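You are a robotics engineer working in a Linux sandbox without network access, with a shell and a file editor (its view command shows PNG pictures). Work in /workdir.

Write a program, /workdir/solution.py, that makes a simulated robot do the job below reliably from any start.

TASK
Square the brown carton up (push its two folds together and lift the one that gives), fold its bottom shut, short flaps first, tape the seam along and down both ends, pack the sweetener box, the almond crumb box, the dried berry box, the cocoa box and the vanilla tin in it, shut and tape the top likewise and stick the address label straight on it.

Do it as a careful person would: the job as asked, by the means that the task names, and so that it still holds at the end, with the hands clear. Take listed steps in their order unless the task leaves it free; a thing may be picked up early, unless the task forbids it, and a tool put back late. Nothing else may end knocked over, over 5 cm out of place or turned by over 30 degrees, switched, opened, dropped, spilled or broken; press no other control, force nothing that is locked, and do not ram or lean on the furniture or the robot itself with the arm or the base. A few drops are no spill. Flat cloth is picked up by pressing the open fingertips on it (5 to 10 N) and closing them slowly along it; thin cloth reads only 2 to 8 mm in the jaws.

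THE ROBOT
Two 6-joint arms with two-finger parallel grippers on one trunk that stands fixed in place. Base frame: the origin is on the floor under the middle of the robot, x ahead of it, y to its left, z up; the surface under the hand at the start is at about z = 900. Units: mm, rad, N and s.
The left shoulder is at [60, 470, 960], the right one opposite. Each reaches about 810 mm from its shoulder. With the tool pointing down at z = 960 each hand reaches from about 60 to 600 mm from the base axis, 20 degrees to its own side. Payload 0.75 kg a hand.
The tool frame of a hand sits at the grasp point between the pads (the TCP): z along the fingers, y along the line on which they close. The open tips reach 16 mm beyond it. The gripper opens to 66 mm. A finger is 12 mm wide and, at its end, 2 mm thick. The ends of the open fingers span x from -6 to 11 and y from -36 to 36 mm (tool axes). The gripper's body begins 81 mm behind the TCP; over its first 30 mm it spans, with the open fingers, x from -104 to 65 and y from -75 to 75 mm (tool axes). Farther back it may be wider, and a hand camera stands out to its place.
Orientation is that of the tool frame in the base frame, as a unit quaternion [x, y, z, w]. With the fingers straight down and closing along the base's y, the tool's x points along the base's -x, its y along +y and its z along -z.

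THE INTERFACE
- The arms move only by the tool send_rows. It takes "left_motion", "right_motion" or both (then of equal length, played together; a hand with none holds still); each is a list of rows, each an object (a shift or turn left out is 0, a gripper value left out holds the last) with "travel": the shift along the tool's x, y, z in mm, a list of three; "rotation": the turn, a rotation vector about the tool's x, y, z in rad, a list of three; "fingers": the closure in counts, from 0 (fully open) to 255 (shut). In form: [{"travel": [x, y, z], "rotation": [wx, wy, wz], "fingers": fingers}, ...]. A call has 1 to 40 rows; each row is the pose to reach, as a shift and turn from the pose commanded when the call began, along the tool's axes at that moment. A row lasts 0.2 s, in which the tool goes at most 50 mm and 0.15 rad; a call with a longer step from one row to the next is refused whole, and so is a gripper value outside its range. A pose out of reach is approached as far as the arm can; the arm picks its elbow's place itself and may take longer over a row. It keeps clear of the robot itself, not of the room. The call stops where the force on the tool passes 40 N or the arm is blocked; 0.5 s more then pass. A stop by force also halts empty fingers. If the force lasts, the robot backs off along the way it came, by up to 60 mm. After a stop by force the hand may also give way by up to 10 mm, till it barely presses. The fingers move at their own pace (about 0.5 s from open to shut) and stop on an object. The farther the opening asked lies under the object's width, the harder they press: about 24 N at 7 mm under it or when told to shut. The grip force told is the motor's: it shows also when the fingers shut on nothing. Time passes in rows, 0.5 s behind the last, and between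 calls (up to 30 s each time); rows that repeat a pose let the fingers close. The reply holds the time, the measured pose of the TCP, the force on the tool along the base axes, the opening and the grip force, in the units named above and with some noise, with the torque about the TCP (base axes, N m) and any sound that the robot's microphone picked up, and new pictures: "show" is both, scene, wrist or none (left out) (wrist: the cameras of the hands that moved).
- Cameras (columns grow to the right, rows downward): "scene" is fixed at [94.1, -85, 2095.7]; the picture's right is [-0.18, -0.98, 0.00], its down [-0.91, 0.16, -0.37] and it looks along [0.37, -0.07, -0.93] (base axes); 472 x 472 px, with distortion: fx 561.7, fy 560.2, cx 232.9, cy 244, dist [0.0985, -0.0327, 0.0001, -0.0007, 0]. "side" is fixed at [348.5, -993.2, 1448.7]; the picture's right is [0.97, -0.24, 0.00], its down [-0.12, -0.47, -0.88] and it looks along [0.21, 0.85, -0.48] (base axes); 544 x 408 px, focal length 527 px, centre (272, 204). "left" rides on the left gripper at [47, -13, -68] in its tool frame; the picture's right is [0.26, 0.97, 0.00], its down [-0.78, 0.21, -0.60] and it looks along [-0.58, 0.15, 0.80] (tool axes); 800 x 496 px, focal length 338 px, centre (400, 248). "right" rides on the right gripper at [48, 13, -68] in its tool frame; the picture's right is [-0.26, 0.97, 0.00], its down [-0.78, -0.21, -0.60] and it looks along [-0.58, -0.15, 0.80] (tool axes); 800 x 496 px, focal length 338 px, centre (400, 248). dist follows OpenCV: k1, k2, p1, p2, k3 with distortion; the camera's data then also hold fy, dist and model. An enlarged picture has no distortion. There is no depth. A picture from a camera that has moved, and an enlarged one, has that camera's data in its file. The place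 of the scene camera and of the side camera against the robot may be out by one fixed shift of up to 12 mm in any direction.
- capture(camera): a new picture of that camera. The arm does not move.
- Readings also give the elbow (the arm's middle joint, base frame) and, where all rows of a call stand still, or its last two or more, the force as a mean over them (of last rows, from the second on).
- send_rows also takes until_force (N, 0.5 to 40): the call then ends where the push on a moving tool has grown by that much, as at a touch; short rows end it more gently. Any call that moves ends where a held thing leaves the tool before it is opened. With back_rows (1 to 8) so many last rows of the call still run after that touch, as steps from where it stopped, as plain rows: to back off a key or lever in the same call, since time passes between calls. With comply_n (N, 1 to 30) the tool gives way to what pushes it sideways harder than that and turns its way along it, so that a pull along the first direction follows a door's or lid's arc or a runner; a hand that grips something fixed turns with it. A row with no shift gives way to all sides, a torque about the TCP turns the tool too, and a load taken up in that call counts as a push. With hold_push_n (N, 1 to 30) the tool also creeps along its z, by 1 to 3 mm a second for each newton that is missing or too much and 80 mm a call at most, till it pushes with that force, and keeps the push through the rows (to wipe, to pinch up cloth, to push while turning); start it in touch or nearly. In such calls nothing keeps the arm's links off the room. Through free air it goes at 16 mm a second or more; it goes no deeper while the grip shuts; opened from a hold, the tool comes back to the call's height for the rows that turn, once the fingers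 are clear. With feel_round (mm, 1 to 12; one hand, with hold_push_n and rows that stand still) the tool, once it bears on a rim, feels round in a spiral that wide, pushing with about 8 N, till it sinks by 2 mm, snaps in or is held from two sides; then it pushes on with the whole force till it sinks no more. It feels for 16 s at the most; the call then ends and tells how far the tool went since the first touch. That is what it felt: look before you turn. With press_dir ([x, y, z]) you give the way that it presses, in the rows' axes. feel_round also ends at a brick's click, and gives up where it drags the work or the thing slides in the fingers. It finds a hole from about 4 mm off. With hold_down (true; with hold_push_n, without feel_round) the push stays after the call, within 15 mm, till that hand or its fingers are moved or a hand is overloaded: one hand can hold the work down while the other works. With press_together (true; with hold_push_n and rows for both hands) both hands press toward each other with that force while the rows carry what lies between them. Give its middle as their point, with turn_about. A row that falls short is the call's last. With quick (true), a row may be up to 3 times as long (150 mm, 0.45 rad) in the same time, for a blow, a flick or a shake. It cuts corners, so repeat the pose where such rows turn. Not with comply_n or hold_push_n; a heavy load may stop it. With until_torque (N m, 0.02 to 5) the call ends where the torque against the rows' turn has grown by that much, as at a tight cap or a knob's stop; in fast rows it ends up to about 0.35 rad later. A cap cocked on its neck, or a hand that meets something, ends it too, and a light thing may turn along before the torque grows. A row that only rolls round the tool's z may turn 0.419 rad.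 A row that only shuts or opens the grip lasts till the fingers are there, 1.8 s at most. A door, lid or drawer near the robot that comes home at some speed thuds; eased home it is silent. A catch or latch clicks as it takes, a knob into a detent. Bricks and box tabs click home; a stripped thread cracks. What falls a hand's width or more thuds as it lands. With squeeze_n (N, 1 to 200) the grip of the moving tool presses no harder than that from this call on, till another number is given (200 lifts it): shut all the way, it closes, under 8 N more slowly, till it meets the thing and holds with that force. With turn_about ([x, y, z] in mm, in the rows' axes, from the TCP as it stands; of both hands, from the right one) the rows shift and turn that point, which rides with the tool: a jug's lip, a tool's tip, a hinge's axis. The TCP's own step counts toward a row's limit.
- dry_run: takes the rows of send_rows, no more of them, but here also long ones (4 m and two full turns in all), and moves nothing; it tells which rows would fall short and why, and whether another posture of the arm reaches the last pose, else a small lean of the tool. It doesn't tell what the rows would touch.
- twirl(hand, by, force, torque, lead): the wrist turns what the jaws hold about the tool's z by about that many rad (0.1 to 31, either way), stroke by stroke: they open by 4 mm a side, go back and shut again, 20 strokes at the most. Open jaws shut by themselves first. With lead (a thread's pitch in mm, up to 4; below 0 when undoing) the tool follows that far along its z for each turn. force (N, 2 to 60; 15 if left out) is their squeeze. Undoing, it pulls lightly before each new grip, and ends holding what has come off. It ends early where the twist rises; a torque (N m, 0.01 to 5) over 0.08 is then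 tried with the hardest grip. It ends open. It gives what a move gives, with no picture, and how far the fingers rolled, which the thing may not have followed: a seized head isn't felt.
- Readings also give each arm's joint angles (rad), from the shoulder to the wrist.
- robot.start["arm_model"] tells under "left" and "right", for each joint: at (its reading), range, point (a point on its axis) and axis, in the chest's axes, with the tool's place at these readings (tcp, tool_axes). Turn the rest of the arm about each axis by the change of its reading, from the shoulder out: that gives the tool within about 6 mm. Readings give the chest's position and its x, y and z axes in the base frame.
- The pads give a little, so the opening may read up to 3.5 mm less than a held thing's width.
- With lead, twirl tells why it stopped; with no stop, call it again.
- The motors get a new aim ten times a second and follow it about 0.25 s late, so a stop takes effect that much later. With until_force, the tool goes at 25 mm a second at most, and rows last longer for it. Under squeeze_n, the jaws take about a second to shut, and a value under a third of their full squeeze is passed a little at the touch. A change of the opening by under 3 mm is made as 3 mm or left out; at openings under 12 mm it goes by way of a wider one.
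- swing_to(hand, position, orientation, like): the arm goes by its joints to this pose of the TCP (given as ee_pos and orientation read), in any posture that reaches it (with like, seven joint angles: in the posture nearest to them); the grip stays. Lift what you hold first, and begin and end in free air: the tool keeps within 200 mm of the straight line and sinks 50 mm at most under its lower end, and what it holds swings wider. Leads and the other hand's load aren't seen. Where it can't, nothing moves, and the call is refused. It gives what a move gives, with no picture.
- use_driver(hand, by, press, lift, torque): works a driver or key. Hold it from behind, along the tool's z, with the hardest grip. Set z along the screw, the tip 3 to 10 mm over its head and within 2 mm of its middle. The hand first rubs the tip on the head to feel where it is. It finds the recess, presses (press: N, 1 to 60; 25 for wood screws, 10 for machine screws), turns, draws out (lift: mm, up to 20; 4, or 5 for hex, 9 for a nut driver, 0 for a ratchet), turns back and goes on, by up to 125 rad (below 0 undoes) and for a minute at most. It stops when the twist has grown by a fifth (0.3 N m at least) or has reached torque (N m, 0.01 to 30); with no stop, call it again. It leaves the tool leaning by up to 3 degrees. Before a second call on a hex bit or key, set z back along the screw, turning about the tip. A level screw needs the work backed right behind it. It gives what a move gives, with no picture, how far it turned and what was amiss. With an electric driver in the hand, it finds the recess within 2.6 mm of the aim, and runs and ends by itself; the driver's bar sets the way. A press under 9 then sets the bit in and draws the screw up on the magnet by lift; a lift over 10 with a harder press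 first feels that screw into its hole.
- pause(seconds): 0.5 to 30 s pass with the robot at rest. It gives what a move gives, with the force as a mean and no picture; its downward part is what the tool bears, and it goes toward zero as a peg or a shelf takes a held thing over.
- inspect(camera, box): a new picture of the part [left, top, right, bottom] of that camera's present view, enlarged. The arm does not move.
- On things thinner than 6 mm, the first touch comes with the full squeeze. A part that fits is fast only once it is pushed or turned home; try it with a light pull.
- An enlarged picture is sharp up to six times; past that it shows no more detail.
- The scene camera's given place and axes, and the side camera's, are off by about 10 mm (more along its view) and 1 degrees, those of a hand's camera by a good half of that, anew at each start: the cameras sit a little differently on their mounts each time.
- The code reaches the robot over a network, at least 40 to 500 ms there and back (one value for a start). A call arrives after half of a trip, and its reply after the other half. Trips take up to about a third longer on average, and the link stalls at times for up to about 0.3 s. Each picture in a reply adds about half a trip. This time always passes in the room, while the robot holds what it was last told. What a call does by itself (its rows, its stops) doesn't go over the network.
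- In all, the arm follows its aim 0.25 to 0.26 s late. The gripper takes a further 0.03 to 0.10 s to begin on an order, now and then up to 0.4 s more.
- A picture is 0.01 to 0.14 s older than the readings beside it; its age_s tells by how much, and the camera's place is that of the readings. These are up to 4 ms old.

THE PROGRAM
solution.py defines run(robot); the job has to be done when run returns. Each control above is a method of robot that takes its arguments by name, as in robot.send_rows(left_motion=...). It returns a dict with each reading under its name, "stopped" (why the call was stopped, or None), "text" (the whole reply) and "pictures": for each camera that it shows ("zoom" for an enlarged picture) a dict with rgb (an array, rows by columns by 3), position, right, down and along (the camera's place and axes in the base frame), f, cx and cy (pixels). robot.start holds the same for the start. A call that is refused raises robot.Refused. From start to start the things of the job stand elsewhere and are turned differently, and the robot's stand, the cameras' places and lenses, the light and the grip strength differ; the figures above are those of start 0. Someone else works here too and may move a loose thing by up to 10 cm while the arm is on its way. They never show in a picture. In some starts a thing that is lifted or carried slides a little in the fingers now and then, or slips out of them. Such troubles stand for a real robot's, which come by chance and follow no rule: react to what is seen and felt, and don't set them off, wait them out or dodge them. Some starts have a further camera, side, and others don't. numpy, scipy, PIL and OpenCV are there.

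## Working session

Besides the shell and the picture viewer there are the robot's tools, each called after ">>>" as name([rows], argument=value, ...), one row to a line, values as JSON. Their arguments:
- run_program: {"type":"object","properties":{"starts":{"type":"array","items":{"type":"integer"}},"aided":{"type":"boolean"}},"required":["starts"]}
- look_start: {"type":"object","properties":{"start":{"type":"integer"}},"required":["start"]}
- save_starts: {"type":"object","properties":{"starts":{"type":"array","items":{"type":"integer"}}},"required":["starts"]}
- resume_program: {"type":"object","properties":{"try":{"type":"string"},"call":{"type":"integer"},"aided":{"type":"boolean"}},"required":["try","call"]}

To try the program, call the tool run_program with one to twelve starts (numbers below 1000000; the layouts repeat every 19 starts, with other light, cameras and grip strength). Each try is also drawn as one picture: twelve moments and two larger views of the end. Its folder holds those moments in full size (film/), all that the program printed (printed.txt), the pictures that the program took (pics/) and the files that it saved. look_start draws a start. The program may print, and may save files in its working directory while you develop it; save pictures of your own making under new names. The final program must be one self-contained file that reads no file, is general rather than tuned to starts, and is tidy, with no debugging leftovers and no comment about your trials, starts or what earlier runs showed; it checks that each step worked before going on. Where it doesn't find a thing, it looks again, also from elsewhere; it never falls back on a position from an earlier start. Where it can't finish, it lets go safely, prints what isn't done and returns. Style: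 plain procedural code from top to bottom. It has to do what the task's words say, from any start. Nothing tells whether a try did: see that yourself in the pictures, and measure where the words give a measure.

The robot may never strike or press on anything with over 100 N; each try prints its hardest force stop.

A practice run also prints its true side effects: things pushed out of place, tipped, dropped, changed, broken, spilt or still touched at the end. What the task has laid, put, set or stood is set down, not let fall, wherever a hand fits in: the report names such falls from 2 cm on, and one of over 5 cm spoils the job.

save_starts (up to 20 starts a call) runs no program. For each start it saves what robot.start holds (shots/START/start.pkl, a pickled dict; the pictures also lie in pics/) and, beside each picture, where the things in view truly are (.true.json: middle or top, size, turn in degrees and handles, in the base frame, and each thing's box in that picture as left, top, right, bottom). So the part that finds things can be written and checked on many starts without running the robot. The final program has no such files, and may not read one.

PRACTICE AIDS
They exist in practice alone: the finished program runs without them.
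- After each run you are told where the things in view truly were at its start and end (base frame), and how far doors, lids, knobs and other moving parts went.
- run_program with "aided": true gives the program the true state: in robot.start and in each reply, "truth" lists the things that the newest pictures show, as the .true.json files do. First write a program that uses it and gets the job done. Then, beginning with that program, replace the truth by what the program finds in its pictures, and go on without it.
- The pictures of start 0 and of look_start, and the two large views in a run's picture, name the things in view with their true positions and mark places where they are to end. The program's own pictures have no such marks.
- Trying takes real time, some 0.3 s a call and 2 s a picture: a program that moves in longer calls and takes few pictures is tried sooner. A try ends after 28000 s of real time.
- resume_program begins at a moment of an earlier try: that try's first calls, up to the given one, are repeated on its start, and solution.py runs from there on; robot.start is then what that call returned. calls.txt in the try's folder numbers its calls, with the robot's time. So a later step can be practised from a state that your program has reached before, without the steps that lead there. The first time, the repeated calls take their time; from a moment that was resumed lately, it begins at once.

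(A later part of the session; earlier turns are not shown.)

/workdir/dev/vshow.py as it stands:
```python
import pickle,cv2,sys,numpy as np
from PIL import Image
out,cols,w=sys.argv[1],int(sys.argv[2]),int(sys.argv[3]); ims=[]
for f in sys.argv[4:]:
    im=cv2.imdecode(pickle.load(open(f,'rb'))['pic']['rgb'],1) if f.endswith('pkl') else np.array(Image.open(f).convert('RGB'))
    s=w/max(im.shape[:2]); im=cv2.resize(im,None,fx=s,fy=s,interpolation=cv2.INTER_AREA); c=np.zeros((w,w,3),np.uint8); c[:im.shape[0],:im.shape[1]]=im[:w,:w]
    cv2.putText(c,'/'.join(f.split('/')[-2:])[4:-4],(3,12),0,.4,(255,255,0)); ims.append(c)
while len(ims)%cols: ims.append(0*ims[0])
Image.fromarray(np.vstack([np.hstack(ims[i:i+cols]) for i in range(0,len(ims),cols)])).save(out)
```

```bash
cd /workdir && R=runs/094_start78/pics; python3 dev/vshow.py pics/m78.png 4 390 $R/668_zoom.png $R/696_zoom.png $R/697_zoom.png $R/711_zoom.png $R/725_zoom.png $R/743_zoom.png $R/756_zoom.png $R/757_zoom.png $R/772_zoom.png $R/773_zoom.png $R/774_zoom.png $R/776_right.png; R=runs/094_start79/pics; python3 dev/vshow.py pics/m79.png 2 760 $R/509_left.png $R/530_left.png $R/551_left.png $R/548_zoom.png; ls runs/094_start81/pics/*.png | tail -32 | xargs -n1 basename | tr '\n' ' '; cat src/c3_seeing.py
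```

```text
639_zoom.png 645_left.png 664_zoom.png 665_zoom.png 668_right.png 690_zoom.png 691_zoom.png 697_right.png 720_zoom.png 721_zoom.png 735_zoom.png 750_zoom.png 767_zoom.png 780_zoom.png 781_zoom.png 794_zoom.png 795_zoom.png 806_zoom.png 807_zoom.png 817_zoom.png 818_zoom.png 819_zoom.png 825_right.png 835_zoom.png 906_zoom.png 908_left.png 909_right.png 911_zoom.png 912_zoom.png 918_right.png 927_zoom.png 998_zoom.png # ---------------------------------------------------------------- looking for things

def other_views(centre, radius):
    """Pictures of a place from farther round and from elsewhere."""
    yield look()
    if 'side' in S['fixed']:
        yield look(centre, radius + 120, 'side')
    for hand in sorted(SHOULDER, key=lambda h: norm(centre - SHOULDER[h])):
        if norm(goal(hand)[0] - PARK[hand][0]) < 1 and norm(centre - SHOULDER[hand]) < 750:
            out = unit((centre - SHOULDER[hand]) * (1, 1, 0))
            swing(**{hand: above(hand, (level(centre, TABLE) - 90 * out, aim(heading(out), 88), OPEN), 290)})
            view = look_by_hand(hand)
            park(hand)
            yield view


def find(what, finder, centre, radius, reach, view=None):
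    """Looks for a thing where it is expected, then farther round and from elsewhere."""
    found = view and finder(view, centre, reach)
    if not (found and well_inside(view, found[0])):
        found = finder(look(found[0] if found else centre, radius), centre, reach)
    if not found:
        rough = next(filter(None, (finder(other, centre, reach + 250) for other in other_views(centre, radius))), None)
        require(rough, f'the {what} was not found')
        found = finder(look(rough[0], radius), rough[0], 50) or rough
    dev_found(what, found)  #D
    return found


def see_flat(expected=None):
    """The flat carton's frame, with the origin in the middle of its left fold."""
    centre = at(expected, 0, -FLAT_HALF, 0) if expected else S['flat'][0]
    S['flat'] = find('flat carton', find_flat, centre, 280, 110)
    return nudged(S['flat'], 0, FLAT_HALF, 0)


def see_gun():
    S['gun'] = find('tape gun', find_gun, S['gun'][0], 230, 130)
    return S['gun']


def see_label(view=None):
    S['label'] = find('label', find_label, S['label'][0], 170, 110, view)
    return S['label']


def see_item(name, view=None):
    centre, reach = (S[name][0], 125) if name in S else (S['board'][0], 200)
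    S[name] = find(name, lambda *a: find_item(name, *a), centre, reach + 60, reach, view)


def see_board(names=()):
    """Finds the board, the label on it and some items."""
    view = look(at(S['board'], 0, 0, 40), 250)
    S['board'] = find('board', find_board, S['board'][0], 300, 110, view)
    see_label(view)
    for name in names:
        see_item(name, view)


def survey():
    """Finds all the things of the job, in front of the robot."""
    view = look()
    S['flat'] = find('flat carton', find_flat, vec(480, -200, TABLE), 500, 300, view)
    S['board'] = find('board', find_board, at(S['flat'], 0, 330, 0), 450, 250, view)
    S['edge'] = find_counter_edge(view, S['board'][0])
    S['label'] = find('label', find_label, S['board'][0], 300, 220, view)
    S['gun'] = find('tape gun', find_gun, at(S['flat'], 0, 0, GUN_HEIGHT) - 350 * Y, 300, 220)
    see_board(ITEMS)
    print('   edge %.0f' % S['edge'])  #D


def see_carton(end, short, long, limits=None):
    """Finds the standing carton. Its upper short and long flaps are expected at those angles, the long within limits."""
    angles = np.ravel(np.transpose([np.broadcast_to(long, 2), (short, short)])) * 1.
    low, high = angles + np.outer((-1, 1), (24, 36) * 2) * (angles[::2].min() < 85)
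    if limits:
        low[::2], high[::2] = limits

    def finder(view, centre, reach):
        S['carton view'] = view
        return find_carton(view, (level(centre, TABLE), S['carton'][1]), end, angles, low, np.minimum(high, 93), min(reach, 160))

    S['end'] = end
    origin, axes, S['flaps'] = find('carton', finder, at(S['carton'], 0, 0, 100), 210, 60)
    S['carton'] = origin, axes
    return S['carton']


def see_long_flap(end, side):
    see_carton(end, 85, S['flaps'][::2], (-52, 64))
    return S['flaps'][side]


def see_bare_seam(end):
    """Where the seam has no tape."""
    carton = see_carton(end, 90, 90)
    bare = bare_places(S.pop('carton view'), carton, end)
    print('   bare', bare)  #D
    if len(bare) > len(SEAM) / 2:
        see_carton(end, 90, 53, (35, 93))
    return bare


def see_taped_ends(end):
    """How far down both end walls the hands' cameras show tape."""
    def facing(hand, azimuth):
        point = vec(0, -MIRROR[hand] * HALF_LENGTH, LID[end] + 35) - 100 * rz(azimuth)[:, 0]
        return at(S['carton'], *point), S['carton'][1] @ aim(azimuth, 45), OPEN

    swing(left=facing('left', -90), right=facing('right', 62))
    taped = min(tape_on_end(look_by_hand(hand), S['carton'], end, -MIRROR[hand]) for hand in SHOULDER)
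    park('left', 'right')
    return taped


def bottom_is_up():
    """Whether the taped bottom shows on top of the carton."""
    lid, turn = at(S['carton'], 0, 0, LID['bottom']), heading(S['carton'][1][:, 0])
    view = look(lid, 220)
    score = match(view, colour(view, 'tape'), [rectangle(48, 190)], lid, 80, turn + np.arange(-30, 31, 5))[1]
    print('   bottom up %.2f' % score)  #D
    return score > .45


def still_there(frame, seen, within):
    """Whether a hand's camera shows a thing where it is taken to be, or a second look from above has put it there."""
    print('   ahead', seen and local(frame, seen[0]), SC.get('ahead'), SC.get('gun'))  #D
    again = 'doubted' in S and norm(S.pop('doubted') - frame[0]) < 8
    if again or seen and (np.abs(local(frame, seen[0])[:2]) < within).all():
        return True
    S['doubted'] = frame[0]
    return False


# ---------------------------------------------------------------- calibration
# The scene camera is a little off its given place, and the joints off their readings.
# Both errors are fitted to where the camera sees the fingertips, and to where these touch down.

CAMERA_DOUBT = vec(8, 8, 13, .8, .8, .6)
ARM_DOUBT = vec(*np.radians((1.2, .6, .5, 3, 1.5, 0)), 5, 5, 5)
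SEEN_TIP = vec(2.8, 0, -3)   # the middle of the fingertips' outline in the tool's axes


def light_spots():
    """Bare places on the board and on the flat carton."""
    return ([at(S['board'], x, y, BOARD[2]) for x, y in ((0, -50), (-10, -110))]
            + [at(S['flat'], x, y, FLAT[2]) for x, y in ((-40, 100), (45, 70), (-30, -95))])


def clear_way(hand, pose):
    return min(clearance(hand, *step, surroundings()) for step in joint_path(hand, pose)) > 35


def showing_poses(hand, count):
    """Poses as unlike as can be, in which the camera sees the shut fingers from the side, over a light spot."""
    options, things = [], surroundings()
    for spot, rise, turn, dip, roll in itertools.product(
            light_spots(), (150, 230, 310), range(-70, 71, 35), (8, 30, 52), (-90, 90)):
        ray = unit(S['fixed']['scene']['eye'] - spot)
        p = spot + ray * rise / ray[2]
        R = aim(heading(p - SHOULDER[hand]) + turn, dip, roll)
        q = inverse(hand, p, R)
        if (q is not None and 230 < stretch(hand, p, R) < REACH - 15 and q[4] > .3 and abs(q[3]) < 2.2
                and abs(q[5]) < 2.7 and abs(R[:, 2] @ ray) < .66 and clearance(hand, p, R, 0, things) > 55):
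            options.append((q * (2.5, 2, 2, 1, 1.3, 0), (p, R, 0)))
    chosen = []
    while options and len(chosen) < count:
        options.sort(key=lambda option: min((norm(option[0] - other[0]) for other in chosen), default=option[0][3]))
        option = options.pop()
        if clear_way(hand, option[1]):
            chosen.append(option)
    return [pose for _, pose in chosen]


def sight_fingertips(hand):
    """Shows the fingertips to the camera in several poses; gives the readings and where they are seen."""
    poses, sightings = showing_poses(hand, 8), []
    while poses:
        poses.sort(key=lambda pose: -np.abs(inverse(hand, *pose[:2]) - S[hand]['q']).max())
        pose = poses.pop()
        if not clear_way(hand, pose):
            park(hand)
        swing(**{hand: pose})
        view = look(pose[0], 105)
        seen = find_fingertips(view, hand)
        if seen is not None:
            sightings.append((hand, as_read(hand), view, pixels(view, seen)))
    park(hand)
    require(len(sightings) > 3, f'the camera does not see the {hand} hand')
    return sightings


def reading_at_touch(hand):
    """Lowers a hand until two steps take it no farther, as friction alone may hold it back for one."""
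    readings = []
    for _ in range(12):
        move(speed=5, keep_trim=True, **{hand: shifted(hand, -5 * UP)})
        readings.append(as_read(hand))
        rep(hand, 'touch %.1f' % where(hand)[0][2])  #D
        if S.get('dry') and len(readings) > 3: return readings[-2]  #D
        if len(readings) > 3 and readings[-3][0][2] - readings[-1][0][2] < 4:
            return readings[-2]
    raise Failed(f'the {hand} hand met nothing below it')


def touch_spot(hand):
    """Sets the fingertips down on a spot of known height; gives the reading and that height, if one is in reach."""
    spots = light_spots() + [at(S['board'], x, y, BOARD[2]) for x in range(0, -131, -26) for y in range(-135, 136, 27)]
    for (dip, turn), spot in itertools.product(((80, 0), (60, 0), (45, 0), (45, -30), (45, 30)), spots):
        pose = spot + 16 * UP, aim(heading(spot - SHOULDER[hand]) + turn, dip), 0
        if reachable(hand, spot + 60 * UP, pose[1]) and clearance(hand, *pose, surroundings()[3:]) > 22:
            swing(**{hand: above(hand, pose, 150)})
            move(**{hand: pose})
            touch = hand, reading_at_touch(hand), spot[2]
            lift_off(hand, 150, 30)
            park(hand)
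            return [touch]
    return []


def fit_errors(sightings, touches):
    upright = [(hand, inverse(hand, SHOULDER[hand] + rz(MIRROR[hand] * turn)[:, 0] * far, aim(0, 90)))
               for hand in SHOULDER for turn in (0, 50) for far in (300, 520)]

    def errors(shares):
        return {'scene': shares[:6] * CAMERA_DOUBT, 'left': shares[6:15] * ARM_DOUBT, 'right': shares[15:] * ARM_DOUBT}

    def residuals(shares):
        error, out = errors(shares), []
        for hand, reading, view, seen in sightings:
            p = at(true_pose(hand, reading, error[hand]), *SEEN_TIP)
            out += [*(pixels(corrected(view, error['scene']), p) - seen) * norm(p - view['eye']) / view['f'] / 1.2]
        for hand, reading, height in touches:
            p, R = true_pose(hand, reading, error[hand])
            out.append((p[2] + 2.5 * R[2, 0] - 6 * abs(R[2, 0]) - height) / 1.2)
        for hand, q in upright:
            out += [*true_pose(hand, (np.zeros(3), np.eye(3), q), error[hand])[0] / 8]
        return [*out, *shares]

    fit = least_squares(residuals, np.zeros(24), loss='soft_l1', f_scale=2, ftol=1e-4)
    misses = norm(fit.fun[:2 * len(sightings)].reshape(-1, 2), axis=1)
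    if misses.max() > 7 and len(sightings) > 10:
        del sightings[misses.argmax()]
        return fit_errors(sightings, touches)
    S['error'].update(errors(fit.x))
    print('   calibration', len(sightings), (1.2 * fit.fun[:2 * len(sightings) + len(touches)]).round().astype(int), S['error']['scene'], *(np.append(np.degrees(S['error'][h][:5]), S['error'][h][6:]) for h in SHOULDER))  #D


def calibrate():
    park('left', 'right')
    survey()
    sightings = [sighting for hand in SHOULDER for sighting in sight_fingertips(hand)]
    fit_errors(sightings, [])
    survey()
    fit_errors(sightings, [touch for hand in SHOULDER for touch in touch_spot(hand)])
    survey()
```

View /workdir/pics/m78.png

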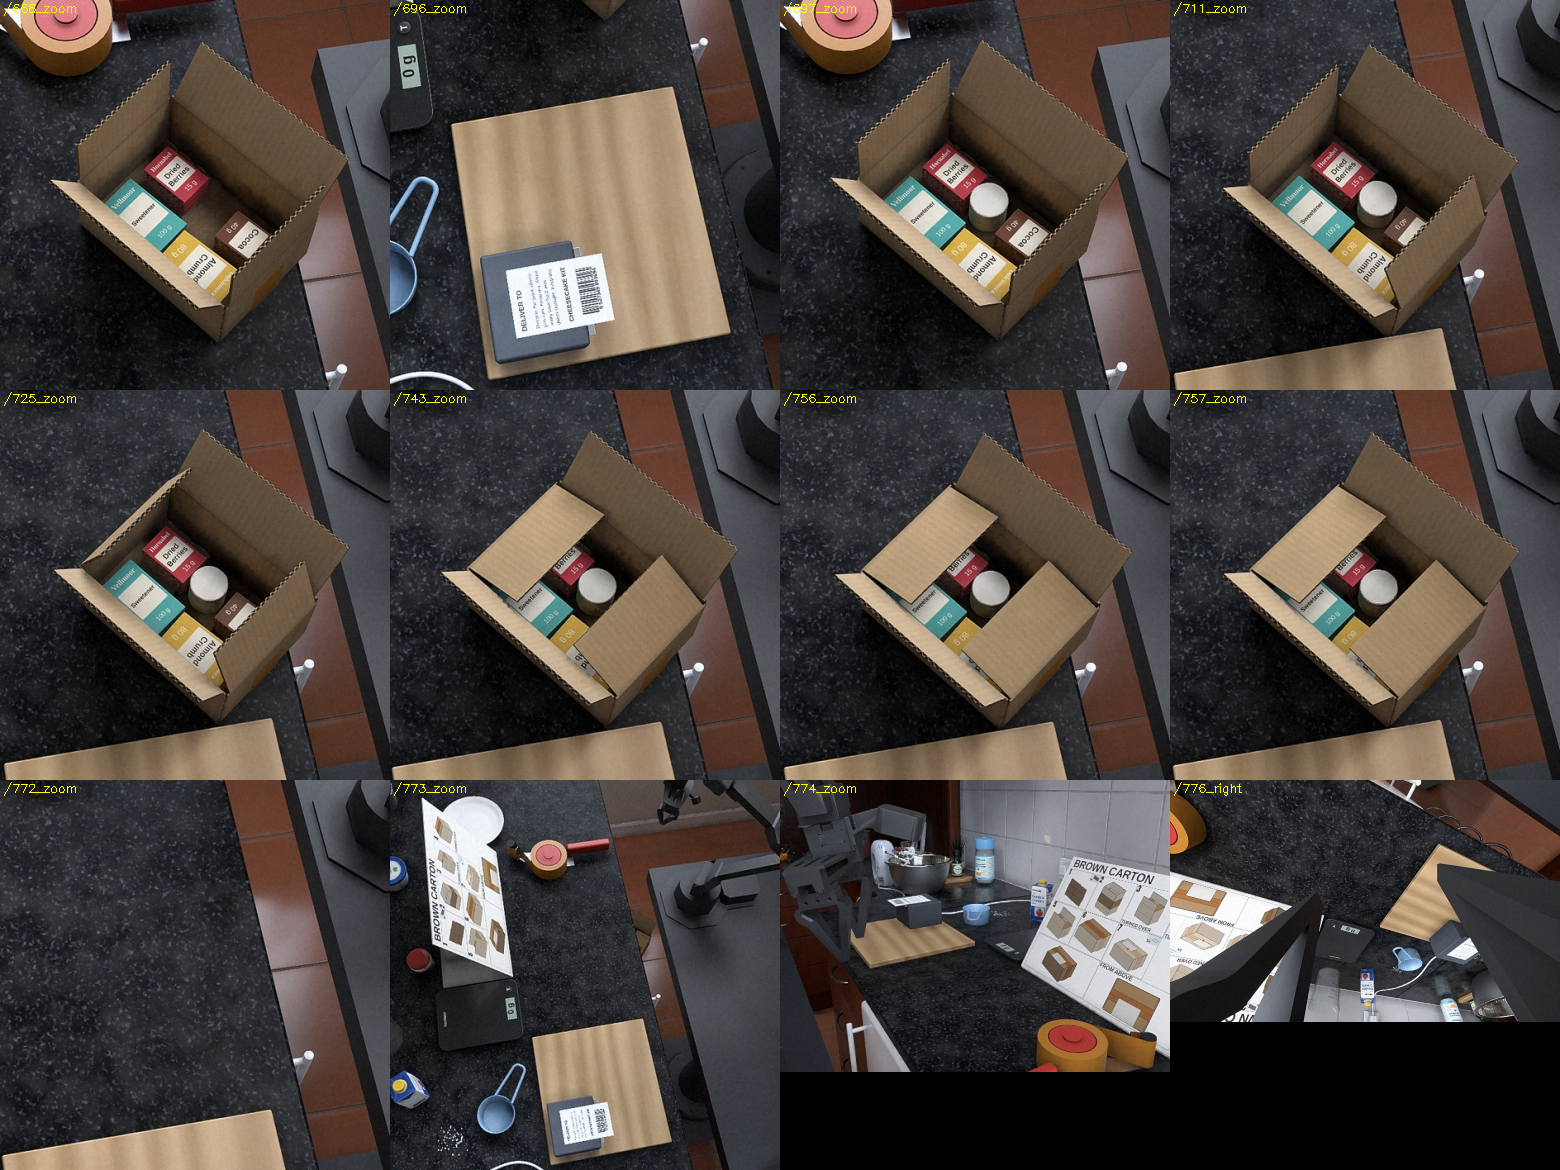

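View /workdir/pics/m79.png

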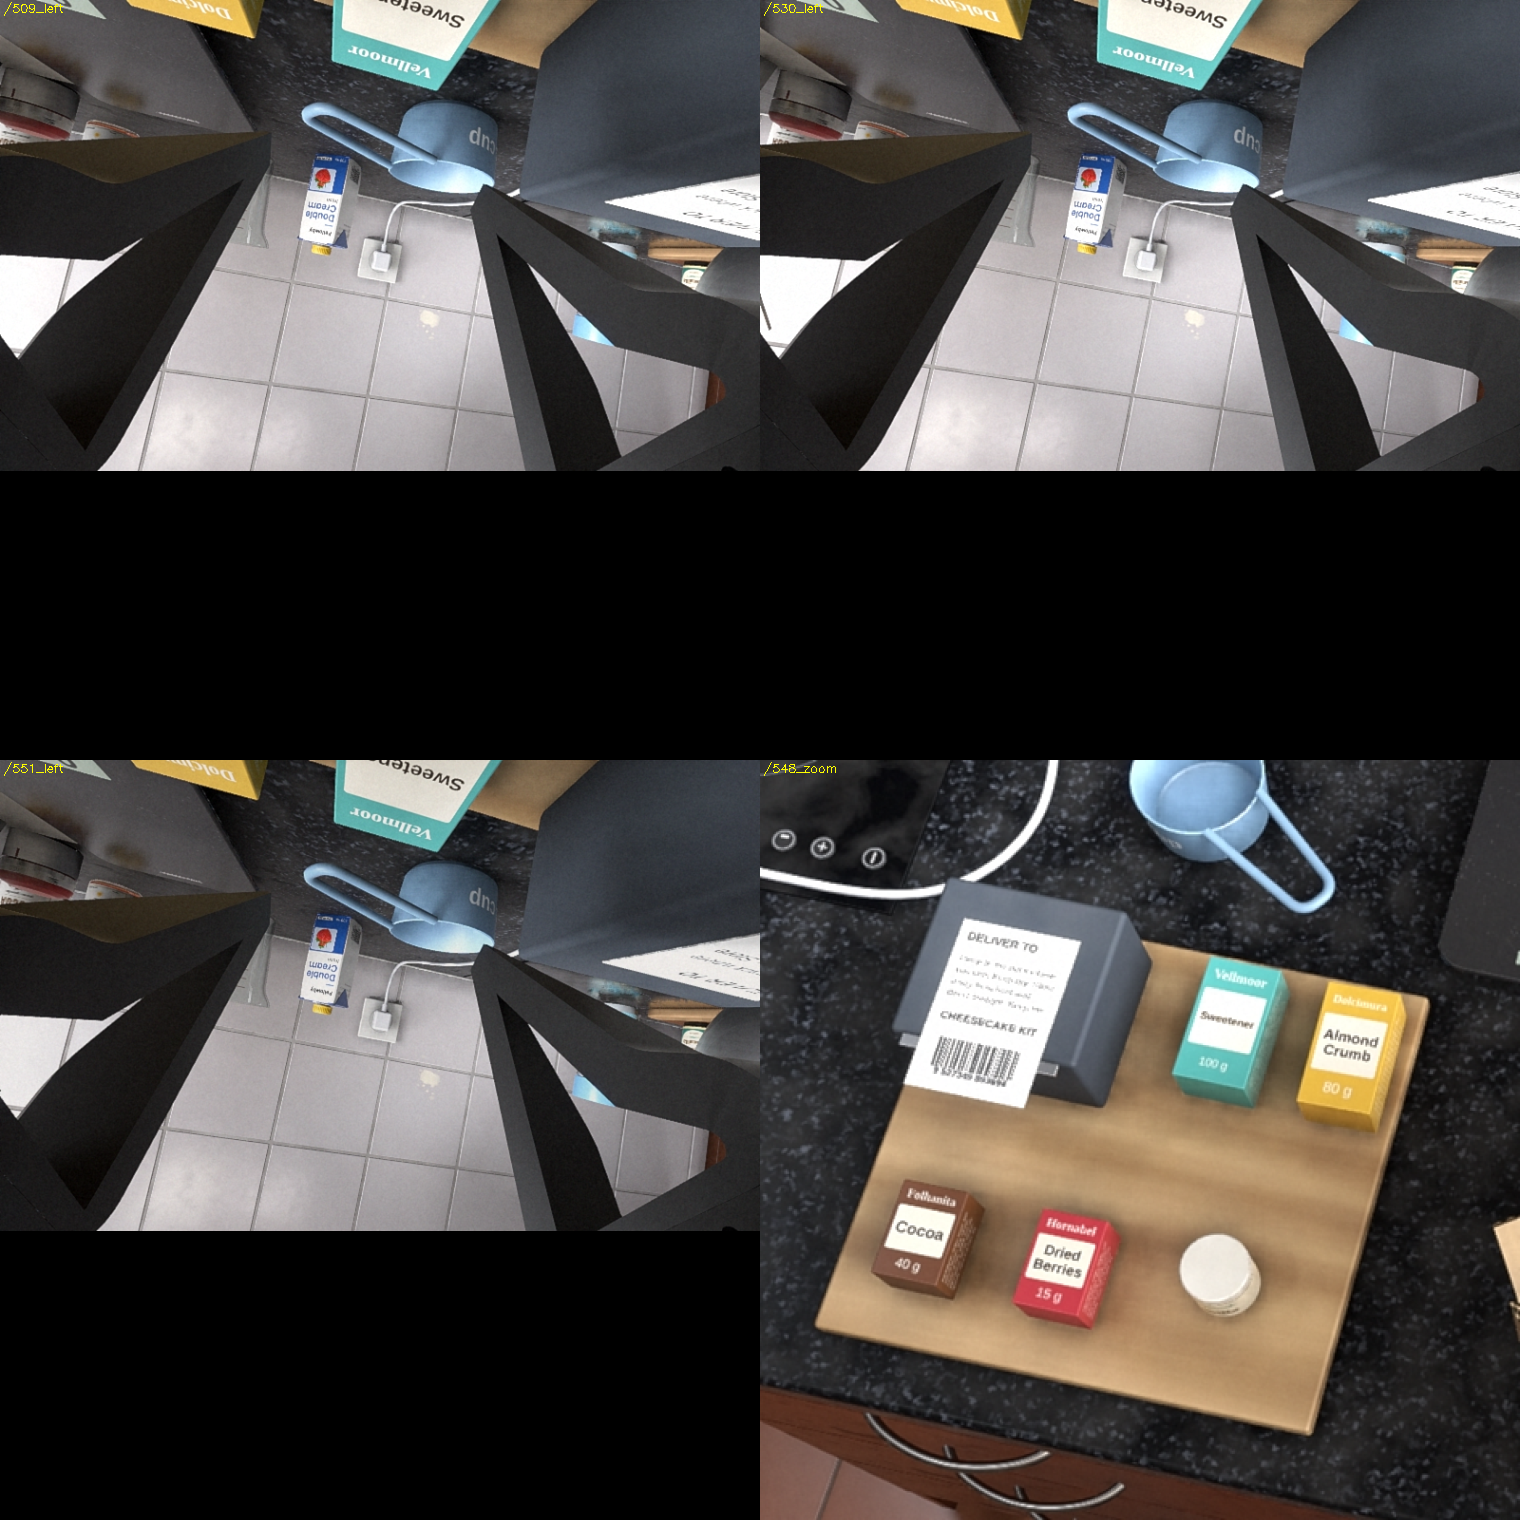

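```bash
cd /workdir && cat src/c2_finding.py
```

```text
# ---------------------------------------------------------------- finding things in a picture
# Each of these looks within reach of a point, and gives the thing's frame or None.

def fit_block(view, image, frame, size, spans, edge_weight=2):
    """The frame, near the given one, on which a block of that size stands."""
    edges = edge_map(view)

    def merit(numbers):
        thing = standing(nudged(frame, *numbers), size)
        return covering(view, image, [corners(thing)]) + edge_weight * edge_support(view, edges, [thing])

    return nudged(frame, *best_fit(merit, (0, 0, 0), spans, (1, .4, .2, .1)))


def find_flat(view, centre, reach):
    image = colour(view, 'wood')
    if 'board' in S:
        paint(view, [corners(standing(S['board'], BOARD))], image, .5)
    top = level(centre, TABLE + FLAT[2])
    (origin, axes), score = match(view, image, [rectangle(*FLAT)], top, reach, range(-48, 49, 3))
    dev_score('flat', score)  #D
    if score > .6:
        return fit_block(view, image, (level(origin, TABLE), axes), FLAT, (8, 8, 3))


def find_board(view, centre, reach):
    image = np.maximum(colour(view, 'wood'), .6 - .6 * colour(view, 'dark'))
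    if 'flat' in S:
        paint(view, [corners(standing(S['flat'], FLAT + (30, 30, 0)))], image, .2)
    if 'carton' in S:
        paint(view, map(corners, carton_blocks(S['carton'], S['end'], S['flaps'])), image, .3)
    top = level(centre, TABLE + BOARD[2])
    (origin, axes), score = match(view, image, [rectangle(*BOARD)], top, reach, range(-42, 43, 3))
    dev_score('board', score)  #D
    if score > .35:
        return fit_block(view, image, (level(origin, TABLE), axes), BOARD, (8, 8, 3))


def find_counter_edge(view, centre):
    """The x at which the dark counter begins."""
    plane, grid = from_above(view, colour(view, 'dark'), level(centre, TABLE), 500, 2)
    lines = np.abs(grid[:, 0, 1] - centre[1]) < 450
    steps = cv2.blur(plane, (7, 1))[lines]
    rise = np.clip(steps[:, 8:] - steps[:, :-8], -.2, 1).mean(0)
    x = grid[0, 4:-4, 0]
    return x[np.argmax(np.where((x > 150) & (x < centre[0] - 100), rise, -1))]


def ground_at(point):
    return TABLE + BOARD[2] * (np.abs(local(S['board'], point)[:2]) < BOARD[:2] / 2).all()


def filled(image):
    """An image of ones and zeros with the holes in its patches of ones filled."""
    outlines = cv2.findContours(cv2.morphologyEx(np.uint8(image > .5), cv2.MORPH_OPEN, np.ones((3, 3))),
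                                cv2.RETR_EXTERNAL, cv2.CHAIN_APPROX_SIMPLE)[0]
    return cv2.drawContours(np.float32(image), outlines, -1, 1, cv2.FILLED)


def on_counter(view, image, value=0):
    """An image with the floor in front of the counter painted over."""
    lines, columns = np.indices(image.shape)
    normal = np.cross(vec(S['edge'] - 10, 0, TABLE) - view['eye'], Y) @ view['axes']
    side = normal[0] * (columns - view['centre'][0]) + normal[1] * (lines - view['centre'][1]) + normal[2] * view['f']
    return np.float32(np.where(side > 0, image, value))


def box_image(view, name, centre):
    """The patches of a box's colour that aren't too large for it, with its white field and the glare on it."""
    length = int(ITEMS[name][0][0] * view['f'] / norm(centre - view['eye']))
    own = on_counter(view, cv2.morphologyEx(colour(view, name), cv2.MORPH_OPEN, np.ones((3, 3))))
    _, patches, sizes, _ = cv2.connectedComponentsWithStats(np.uint8(own > .3))
    own *= (sizes[:, 2:4].max(1) < 2.5 * length)[patches]
    image = np.maximum(own, .8 * np.minimum(colour(view, 'pale'), cv2.dilate(own, np.ones((length * 4 // 5,) * 2))))
    return np.maximum(image, .8 * cv2.morphologyEx(image, cv2.MORPH_CLOSE, np.ones((length // 6,) * 2)))


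def find_box(name, view, centre, reach):
    size, image = ITEMS[name][0], box_image(view, name, centre)
    top = level(centre, TABLE + size[2] + BOARD[2] / 2)
    origin = match(view, image, [rectangle(size[1], size[1])], top, reach, [0])[0][0]
    frame = level(origin, ground_at(origin)), np.eye(3)

    def merit(numbers):
        return covering(view, image, [corners(standing(nudged(frame, *numbers), size))])

    fits = [best_fit(merit, (0, 0, turn), (size[0] / 2, size[0] / 2, 30), (.9, .4, .2)) for turn in (-60, 0, 60)]
    frame = fit_block(view, image, nudged(frame, *max(fits, key=merit)), size, (6, 6, 8))
    score = standing_out(view, image, [corners(standing(frame, size))])
    dev_score(name, score)  #D
    if score > .55:
        return level(frame[0], ground_at(frame[0])), frame[1]


def find_tin(name, view, centre, reach):
    size, others = ITEMS[name][0], surroundings(name)[3:] + packed_boxes()
    disc = cylinder((np.zeros(3), np.eye(3)), (0, 0), size[0] / 2, 0, 0)[:, :2]

    def merit(numbers):
        return covering(view, image, [cylinder(nudged(frame, *numbers), (0, 0), size[0] / 2, low, size[2])])

    for shade, low, least in ((name, 28, .6), ('tumbled tin', 0, .55)):
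        image = paint(view, map(corners, others), on_counter(view, colour(view, shade), .3), .3)
        (origin, axes), score = match(view, image, [disc], level(centre, TABLE + size[2] + BOARD[2] / 2), reach, [0])
        dev_score(name, score)  #D
        if score > least:
            frame = level(origin, ground_at(origin)), axes
            return nudged(frame, *best_fit(merit, (0, 0, 0), (12, 12, 0)))


def find_item(name, view, centre, reach):
    return (find_tin if name.endswith('tin') else find_box)(name, view, centre, reach)


def find_label(view, centre, reach, height=TABLE + LABEL_HEIGHT, turns=range(-45, 46, 3)):
    image = cv2.morphologyEx(colour(view, 'white'), cv2.MORPH_CLOSE, np.ones((7, 7)))
    frame, score = match(view, image, [rectangle(*LABEL)], level(centre, height), reach, turns)
    dev_score('label', score)  #D
    if score > .55:
        return fit_block(view, image, frame, (*LABEL, 1), (5, 5, 3), 1)


def gun_solids(gun):
    """The tape gun's roll, the red hub in it and the red handle."""
    bar = [at(gun, x, HANDLE[1] + 12 * cos(a), 17 * sin(a)) for x in (-153, -30) for a in range(0, 360, 30)]
    return cylinder(gun, ROLL, ROLL_RADIUS, -24, 24), cylinder(gun, ROLL, 37, 25, 25), vec(bar)


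def find_gun(view, centre, reach):
    red = on_counter(view, colour(view, 'red'), .3)
    both = np.maximum(colour(view, 'tape'), red)
    outlines = [solid[:, :2] for solid in gun_solids((np.zeros(3), np.eye(3)))[1:]]
    top = level(centre, TABLE + GUN_HEIGHT + 18)
    (origin, axes), score = match(view, red, outlines, top, reach, range(-60, 61, 4))
    frame = level(origin, TABLE + GUN_HEIGHT), axes

    def merit(numbers):
        solids = gun_solids(nudged(frame, *numbers))
        return covering(view, both, solids[:1]) / 2 + covering(view, red, solids[1:])

    dev_score('gun', score)  #D
    if score > .5:
        return nudged(frame, *best_fit(merit, (0, 0, 0), (10, 10, 6)))


def behind_hand(view, hand):
    """One half where a hand hides the scene, as that tells nothing either way."""
    p, R = where(hand)
    points = p + hand_points(hand, width(hand) + 10)[:, :3] @ R.T
    return paint(view, np.split(points, (36, 72))) * colour(view, 'dark') / 2


OUTLINE_SHIFT = vec(0, 0, 3.5, 4.3, 0)   # by how much the gun's outline seems turned and shifted, seen from above


def find_held_gun(view, gun, least):
    """The frame of the gun, which may sit askew between the fingers, if at least that share of its tape shows."""
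    red = np.maximum(colour(view, 'red'), behind_hand(view, 'right'))
    tape = np.max([colour(view, 'tape'), .6 * colour(view, 'card'), np.minimum(red, .5)], 0)

    def sitting(numbers):
        axes = gun[1] @ rot(np.radians(numbers[:3]))
        return at(gun, *(HANDLE + (numbers[3], 0, numbers[4]))) - axes @ HANDLE, axes

    def band(frame):
        return np.vstack([gun_solids(frame)[0], cylinder(frame, ROLLER, ROLLER_RADIUS, -24, 24)])

    def plate(frame):
        return [band(frame)[::2]] if local(frame, view['eye'])[2] < -24 else []

    def merit(numbers):
        frame = sitting(numbers)
        hidden = covering(view, tape, plate(frame)) if plate(frame) else 0
        return (covering(view, tape, [band(frame)]) - hidden + covering(view, red, gun_solids(frame)[2:])
                - 25 * norm(numbers / (2, 8, 4, 2, 4))**2)

    numbers = best_fit(merit, np.zeros(5), (5, 20, 14, 6, 12), (1, 1, .5, .5, .3, .3, .2, .2, .1))
    score = cv2.mean(tape, paint(view, plate(sitting(numbers)), paint(view, [band(sitting(numbers))]), 0))[0]
    dev_score('held', score, numbers=numbers, solids=[band(sitting(numbers)), gun_solids(sitting(numbers))[2]])  #D
    if score > least:
        return sitting(numbers - OUTLINE_SHIFT)


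def find_held_label(view, grip):
    """The frame of the label's held end, from which it hangs along the x axis."""
    image = cv2.morphologyEx(colour(view, 'pale'), cv2.MORPH_CLOSE, np.ones((11, 11)))
    image, edges = np.maximum(image, behind_hand(view, 'left')), edge_map({**view, 'rgb': cv2.merge([image] * 3)})

    def sheet(numbers):
        middle, axes = nudged((at(grip, *ry(35)[:, 0] * LABEL[0] / 2), grip[1]), *numbers)
        return block(middle, axes @ ry(numbers[3]) @ rx(numbers[4]), (*LABEL, .8))

    def merit(numbers):
        thing = sheet(numbers)
        return covering(view, image, [corners(thing)]) + 3 * edge_support(view, edges, [thing]) - numbers[4]**2

    numbers = best_fit(merit, (0, 0, 0, 35, 0), (20, 25, 16, 25, 8), (1, 1, .5, .3, .3, .15, .15, .08))
    middle, axes, half = sheet(numbers)
    score = standing_out(view, image, [corners(sheet(numbers))])
    dev_score('held label', score, numbers=numbers, solids=[corners(sheet(numbers))])  #D
    if score > .55:
        return middle - half[0] * axes[:, 0], grip[1] @ rot(rotvec(grip[1].T @ axes) * UP)


def find_item_ahead(name, view, frame):
    """An item just ahead of the open fingers, in that hand's picture."""
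    def solid(numbers):
        moved = nudged(frame, *numbers)
        if size[0] == size[1]:
            return [cylinder(moved, (0, 0), size[0] / 2, 30, size[2])]
        return [corners(standing(moved, size))]

    size, own = ITEMS[name][0], cv2.morphologyEx(np.uint8(colour(view, name) > .3), cv2.MORPH_OPEN, np.ones((3, 3)))
    count, patches = cv2.connectedComponents(own)
    within = np.bincount(patches[paint(view, solid((0, 0, 0))) > 0], minlength=count) / np.bincount(patches.ravel())
    points = cv2.findNonZero(own * (within > .35)[patches])
    if points is None:
        return None
    image = cv2.fillConvexPoly(np.zeros(own.shape, np.float32), cv2.convexHull(points), 1)
    spans = 20, 25, 20 * (size[0] > size[1])
    numbers = best_fit(lambda n: covering(view, image, solid(n)), (0, 0, 0), spans, (1, .4, .2, .1))
    score = standing_out(view, image, solid(numbers))
    dev_score('ahead', score, numbers=numbers, solids=solid(numbers))  #D
    if score > .45:
        return nudged(frame, *numbers)


def bare_places(view, carton, end):
    """Where along the seam no tape is seen: it is redder than the card beside it, or brighter where it glares."""
    def glow(across, along):
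        red, green = sum(mean_over(view, view['rgb'], standing(carton, (8, 8, 1), x, along, LID[end]))
                         for x in (-across, across))[:2]
        return red**2 / (green + .01)

    return [along for along in SEAM if glow(9, along) < 1.13 * glow(45, along)]


def tape_on_end(view, carton, end, side):
    """How far down from its upper edge an end wall is taped: the tape's colour is deeper than the card's."""
    def depth(across, below):
        patch = standing(carton, (14, 1, 6), across, side * (HALF_LENGTH + CARD / 2), LID[end] - below)
        return mean_over(view, view['hsv'][1], patch)[0]

    def taped(below):
        return abs(depth(0, below) - (depth(-50, below) + depth(50, below)) / 2) > .1

    print('   end', side, vec([100 * (depth(0, below) - (depth(-50, below) + depth(50, below)) / 2) for below in range(3, 70, 6)]).astype(int))  #D
    return max(itertools.takewhile(taped, (15, 30, 52)), default=0)


def find_carton(view, expected, end, angles, low, high, reach):
    """The standing carton and its upper flaps' angles, from low to high: each of its faces shows in an even shade."""
    card = colour(view, 'card')
    edges = edge_map(view) * cv2.dilate(card, np.ones((7, 7)))[..., None]
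    small = {**view, 'f': view['f'] / 3, 'centre': view['centre'] / 3}
    shade = (card * (.2 + view['hsv'][2]))[::3, ::3]
    ground = paint(small, [corners(surroundings()[2])], np.zeros(shade.shape, np.uint8), 10)
    paint(small, map(corners, surroundings()[3:]), ground, 11)
    weight = (norm(expected[0] - view['eye']) / small['f'])**2 / np.percentile(shade, 95)**2

    def blocks(numbers):
        return carton_blocks(nudged(expected, *numbers), end, numbers[4:], numbers[3])

    def faces(numbers):
        parts, image = blocks(numbers), ground.copy()
        paint(small, [np.vstack([corners(wall)[::2] for wall in parts[:4]])], image, 9)
        for k in np.argsort([norm(view['eye'] - part[0]) - 2 * part[0][2] for part in parts])[::-1]:
            paint(small, [corners(parts[k])], image, int(k) + 1)
        return image.ravel()

    def evenness(numbers):
        image = faces(numbers)
        sums, sizes = np.bincount(image, shade.ravel())[1:], np.bincount(image)[1:]
        beyond = np.abs(numbers[4:] - np.clip(numbers[4:], low, high)).sum()
        unlikely = np.abs(numbers[4:] - angles).sum() + numbers[3]**2 + 99 * beyond
        return weight * sums @ (sums / (sizes + 9)) - 2 * unlikely

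    def merit(numbers):
        return evenness(numbers) + 3 * edge_support(view, edges, blocks(numbers))

    def with_best_flaps(numbers, flaps):
        for k in flaps:
            flap = np.eye(8)[4 + k]
            numbers = max((numbers + flap * (angle - numbers) for angle in np.arange(low[k], high[k] + 1, 6)), key=merit)
            numbers = best_fit(merit, numbers, 4 * flap, (.4,))
        return numbers

    numbers = best_fit(evenness, (0, 0, 0, 0, *angles), (reach, reach, 30, 0, 0, 0, 0, 0), (1, .5, .2))
    numbers = best_fit(evenness, numbers, (8, 8, 6, 6, 30, 30, 30, 30), (.4, .4))
    numbers = best_fit(merit, numbers, (0, 8, 4, 6, 0, 10, 0, 10), (.4, .4))
    for axis, most in ((0, 36), (1, 12), (0, 8)):
        way = np.append(rz(numbers[2])[:2, axis], np.zeros(6))
        trials = [with_best_flaps(numbers + shift * way, (axis, axis + 2)) for shift in range(-most, most + 1, 4)]
        numbers = best_fit(merit, max(trials, key=merit), (4, 4, 5, 5, 10, 10, 10, 10), (1, .4, .2))
    image, seen = faces(numbers), card[::3, ::3].ravel()
    band = cv2.dilate(np.uint8((image > 0) & (image < 10)).reshape(shade.shape), np.ones((9, 9))).ravel() & (image == 0)
    score = seen[(image > 0) & (image < 9)].mean() - seen[band > 0].mean()
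    dev_score('carton', score, numbers=numbers, blocks=blocks(numbers), merit=merit, evenness=evenness)  #D
    if score > .6:
        return *nudged(expected, *numbers), numbers[4:]


def find_fingertips(view, hand):
    """The point, at their height, at which the shut fingertips show over a light ground."""
    (tips, R), (_, saturation, brightness) = where(hand), view['hsv']
    ground = np.percentile(brightness, 75)
    image = filled((saturation < .26) & (brightness < .9 * ground) | (brightness < .3 * ground))

    def fingers(frame, margin=0):
        return frame[0] + vec([(x * (6 + .34 * back + margin), y * (2 + .36 * back + margin), -back)
                               for back in (-margin, 36) for x in (-1, 1) for y in (-1, 1)]) @ (frame[1] @ R).T

    def merit(numbers):
        frame = nudged(rough, *numbers)
        return 2 * covering(view, image, [fingers(frame)]) - covering(view, image, [fingers(frame, 7)])

    rays = fingers((tips, np.eye(3))) - view['eye']
    outline = view['eye'] + rays * (tips[2] - view['eye'][2]) / rays[:, 2:] - tips
    rough, score = match(view, image, [outline[:, :2]], tips, 65, range(-8, 9, 4))
    dev_score('tip', score, outline=rough[0] + outline @ rough[1].T)  #D
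    if score > .42:
        return nudged(rough, *best_fit(merit, (0, 0, 0), (5, 5, 6), (1, .4, .3, .2, .1)))[0]
```

```bash
cd /workdir && cat runs/094_start79/pics/551_left.json; grep -n "^ITEMS" -A7 src/b_world.py; grep -n "^PARK" -A2 src/*.py; grep -n "^HALF_\|^FLAP\|^LID\|HINGE =" src/*.py; sed -n 1,110p runs/094_start79/calls.txt | awk '{printf "%s:%s:%s ", $1,$2,substr($4,1,4)}'; R=runs/094_start81/pics; python3 dev/vshow.py pics/m81.png 3 520 $R/835_zoom.png $R/906_zoom.png $R/908_left.png $R/909_right.png $R/911_zoom.png $R/912_zoom.png $R/927_zoom.png $R/998_zoom.png $(ls $R/10[0-9][0-9]_*.png | head -4); ls $R/1[0-9][0-9][0-9]_*.png; sed -n '/^def tape(/,$p' src/e_tape.py
```

```text
{"position": [522.7, 65.7, 1022.6], "right": [-0.1899, 0.9517, -0.2413], "down": [0.0775, 0.2596, 0.9626], "along": [0.9787, 0.1641, -0.1231], "f": 338.4, "cx": 400.0, "cy": 248.0, "age_s": 0.047}17:ITEMS = {'sweetener box': (vec(85, 48, 36), (31, -50)),
18-         'almond crumb box': (vec(85, 48, 36), (31, 50)),
19-         'dried berry box': (vec(62, 42, 34), (-36, -63)),
20-         'cocoa box': (vec(62, 42, 34), (-36, 63)),
21-         'vanilla tin': (vec(43, 43, 40), (-36, 0))}
22-BOARD = vec(300, 320, 14)
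23-LABEL = vec(114, 76)
24-LABEL_HEIGHT = 89.0
src/a_base.py:106:PARK = {'left': (vec(200, 560, 1150), aim(30, 80)), 'right': (vec(200, -560, 1150), aim(-30, 80))}
src/a_base.py-107-NO_FORCE = np.zeros(3)
src/a_base.py-108-EMPTY = {'lever': np.zeros(3), 'weight': 0, 'centre': np.zeros(3)}  # where a hand presses, and its load
src/b_world.py:6:HALF_LENGTH, HALF_WIDTH = 107.0, 74.0   # from the carton's middle to the middle of its walls
src/b_world.py:7:LID = {'bottom': 171.0, 'top': 101.0}   # height of that end of the carton while it is up
src/b_world.py:8:LONG_HINGE, SHORT_HINGE = -1.5, -5.5    # the hinges' heights against that
1:4.1:send 2:4.3:insp 3:5.0:insp 4:5.6:insp 5:11.6:send 6:12.7:send 7:12.8:insp 8:14.7:send 9:14.9:insp 10:17.3:send 11:17.5:insp 12:21.8:send 13:22.0:insp 14:24.4:send 15:24.6:insp 16:26.7:send 17:26.9:insp 18:29.1:send 19:29.3:insp 20:35.6:send 21:41.1:send 22:41.2:insp 23:46.9:send 24:51.3:send 25:51.5:insp 26:53.6:send 27:53.8:insp 28:56.0:send 29:56.2:insp 30:58.9:send 31:59.1:insp 32:65.7:send 33:65.9:insp 34:67.9:send 35:68.1:insp 36:70.1:send 37:70.3:insp 38:74.0:send 39:74.2:insp 40:80.8:send 41:81.5:insp 42:82.3:insp 43:82.9:insp 44:88.5:send 45:90.3:send 46:91.2:send 47:92.2:send 48:93.1:send 49:94.0:send 50:94.9:send 51:97.2:send 52:101.9:send 53:106.2:send 54:108.0:send 55:108.9:send 56:109.8:send 57:110.7:send 58:111.6:send 59:113.7:send 60:117.8:send 61:118.5:insp 62:119.2:insp 63:119.8:insp 64:120.8:insp 65:125.4:send 66:126.9:send 67:127.8:send 68:128.6:send 69:129.5:send 70:130.4:send 71:131.3:send 72:132.2:send 73:134.1:send 74:135.2:send 75:137.7:send 76:141.6:send 77:141.8:insp 78:145.9:send 79:147.4:send 80:148.3:send 81:149.1:send 82:150.0:send 83:150.9:send 84:151.8:send 85:152.7:send 86:154.4:send 87:155.3:send 88:156.2:send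 89:158.7:send 90:162.9:send 91:163.1:insp 92:167.7:send 93:169.2:send 94:170.1:send 95:170.9:send 96:171.8:send 97:172.7:send 98:173.6:send 99:174.5:send 100:175.4:send 101:179.3:send 102:181.3:send 103:186.3:send 104:186.4:insp 105:192.2:send 106:194.1:send 107:195.0:send 108:196.0:send 109:197.0:send 110:199.3:send runs/094_start81/pics/1000_left.png
runs/094_start81/pics/1001_right.png
runs/094_start81/pics/1003_zoom.png
runs/094_start81/pics/1004_zoom.png
runs/094_start81/pics/1010_right.png
runs/094_start81/pics/1019_zoom.png
runs/094_start81/pics/1086_zoom.png
runs/094_start81/pics/1088_left.png
runs/094_start81/pics/1089_right.png
runs/094_start81/pics/1091_zoom.png
runs/094_start81/pics/1092_zoom.png
runs/094_start81/pics/1095_zoom.png
runs/094_start81/pics/1109_zoom.png
runs/094_start81/pics/1132_zoom.png
def tape(end):
    """Tapes the seam and both ends, and goes over them again where tape is seen to be missing."""
    bare = SEAM
    for wanted in (50, 30, 30):
        bring_to(S['bench'], end, 90, S['flaps'][::2])
        take_gun()
        try:
            if find_roller(end):
                ckpt('gun' + end)  #D
                lay_tape(end, bare)
        finally:
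            put_gun_back()
        bare, down_the_ends = see_bare_seam(end), see_taped_ends(end)
        dev_show(end)  #D
        if not bare and down_the_ends >= wanted:
            return
        if wanted == 30 and not S.get('dry'): return print('! TAPE INCOMPLETE', end, bare, down_the_ends)  #D
    require(len(bare) < 5, f'the {end} could not be taped')
    S['left undone'].append(f'tape the {end} without a gap')
```

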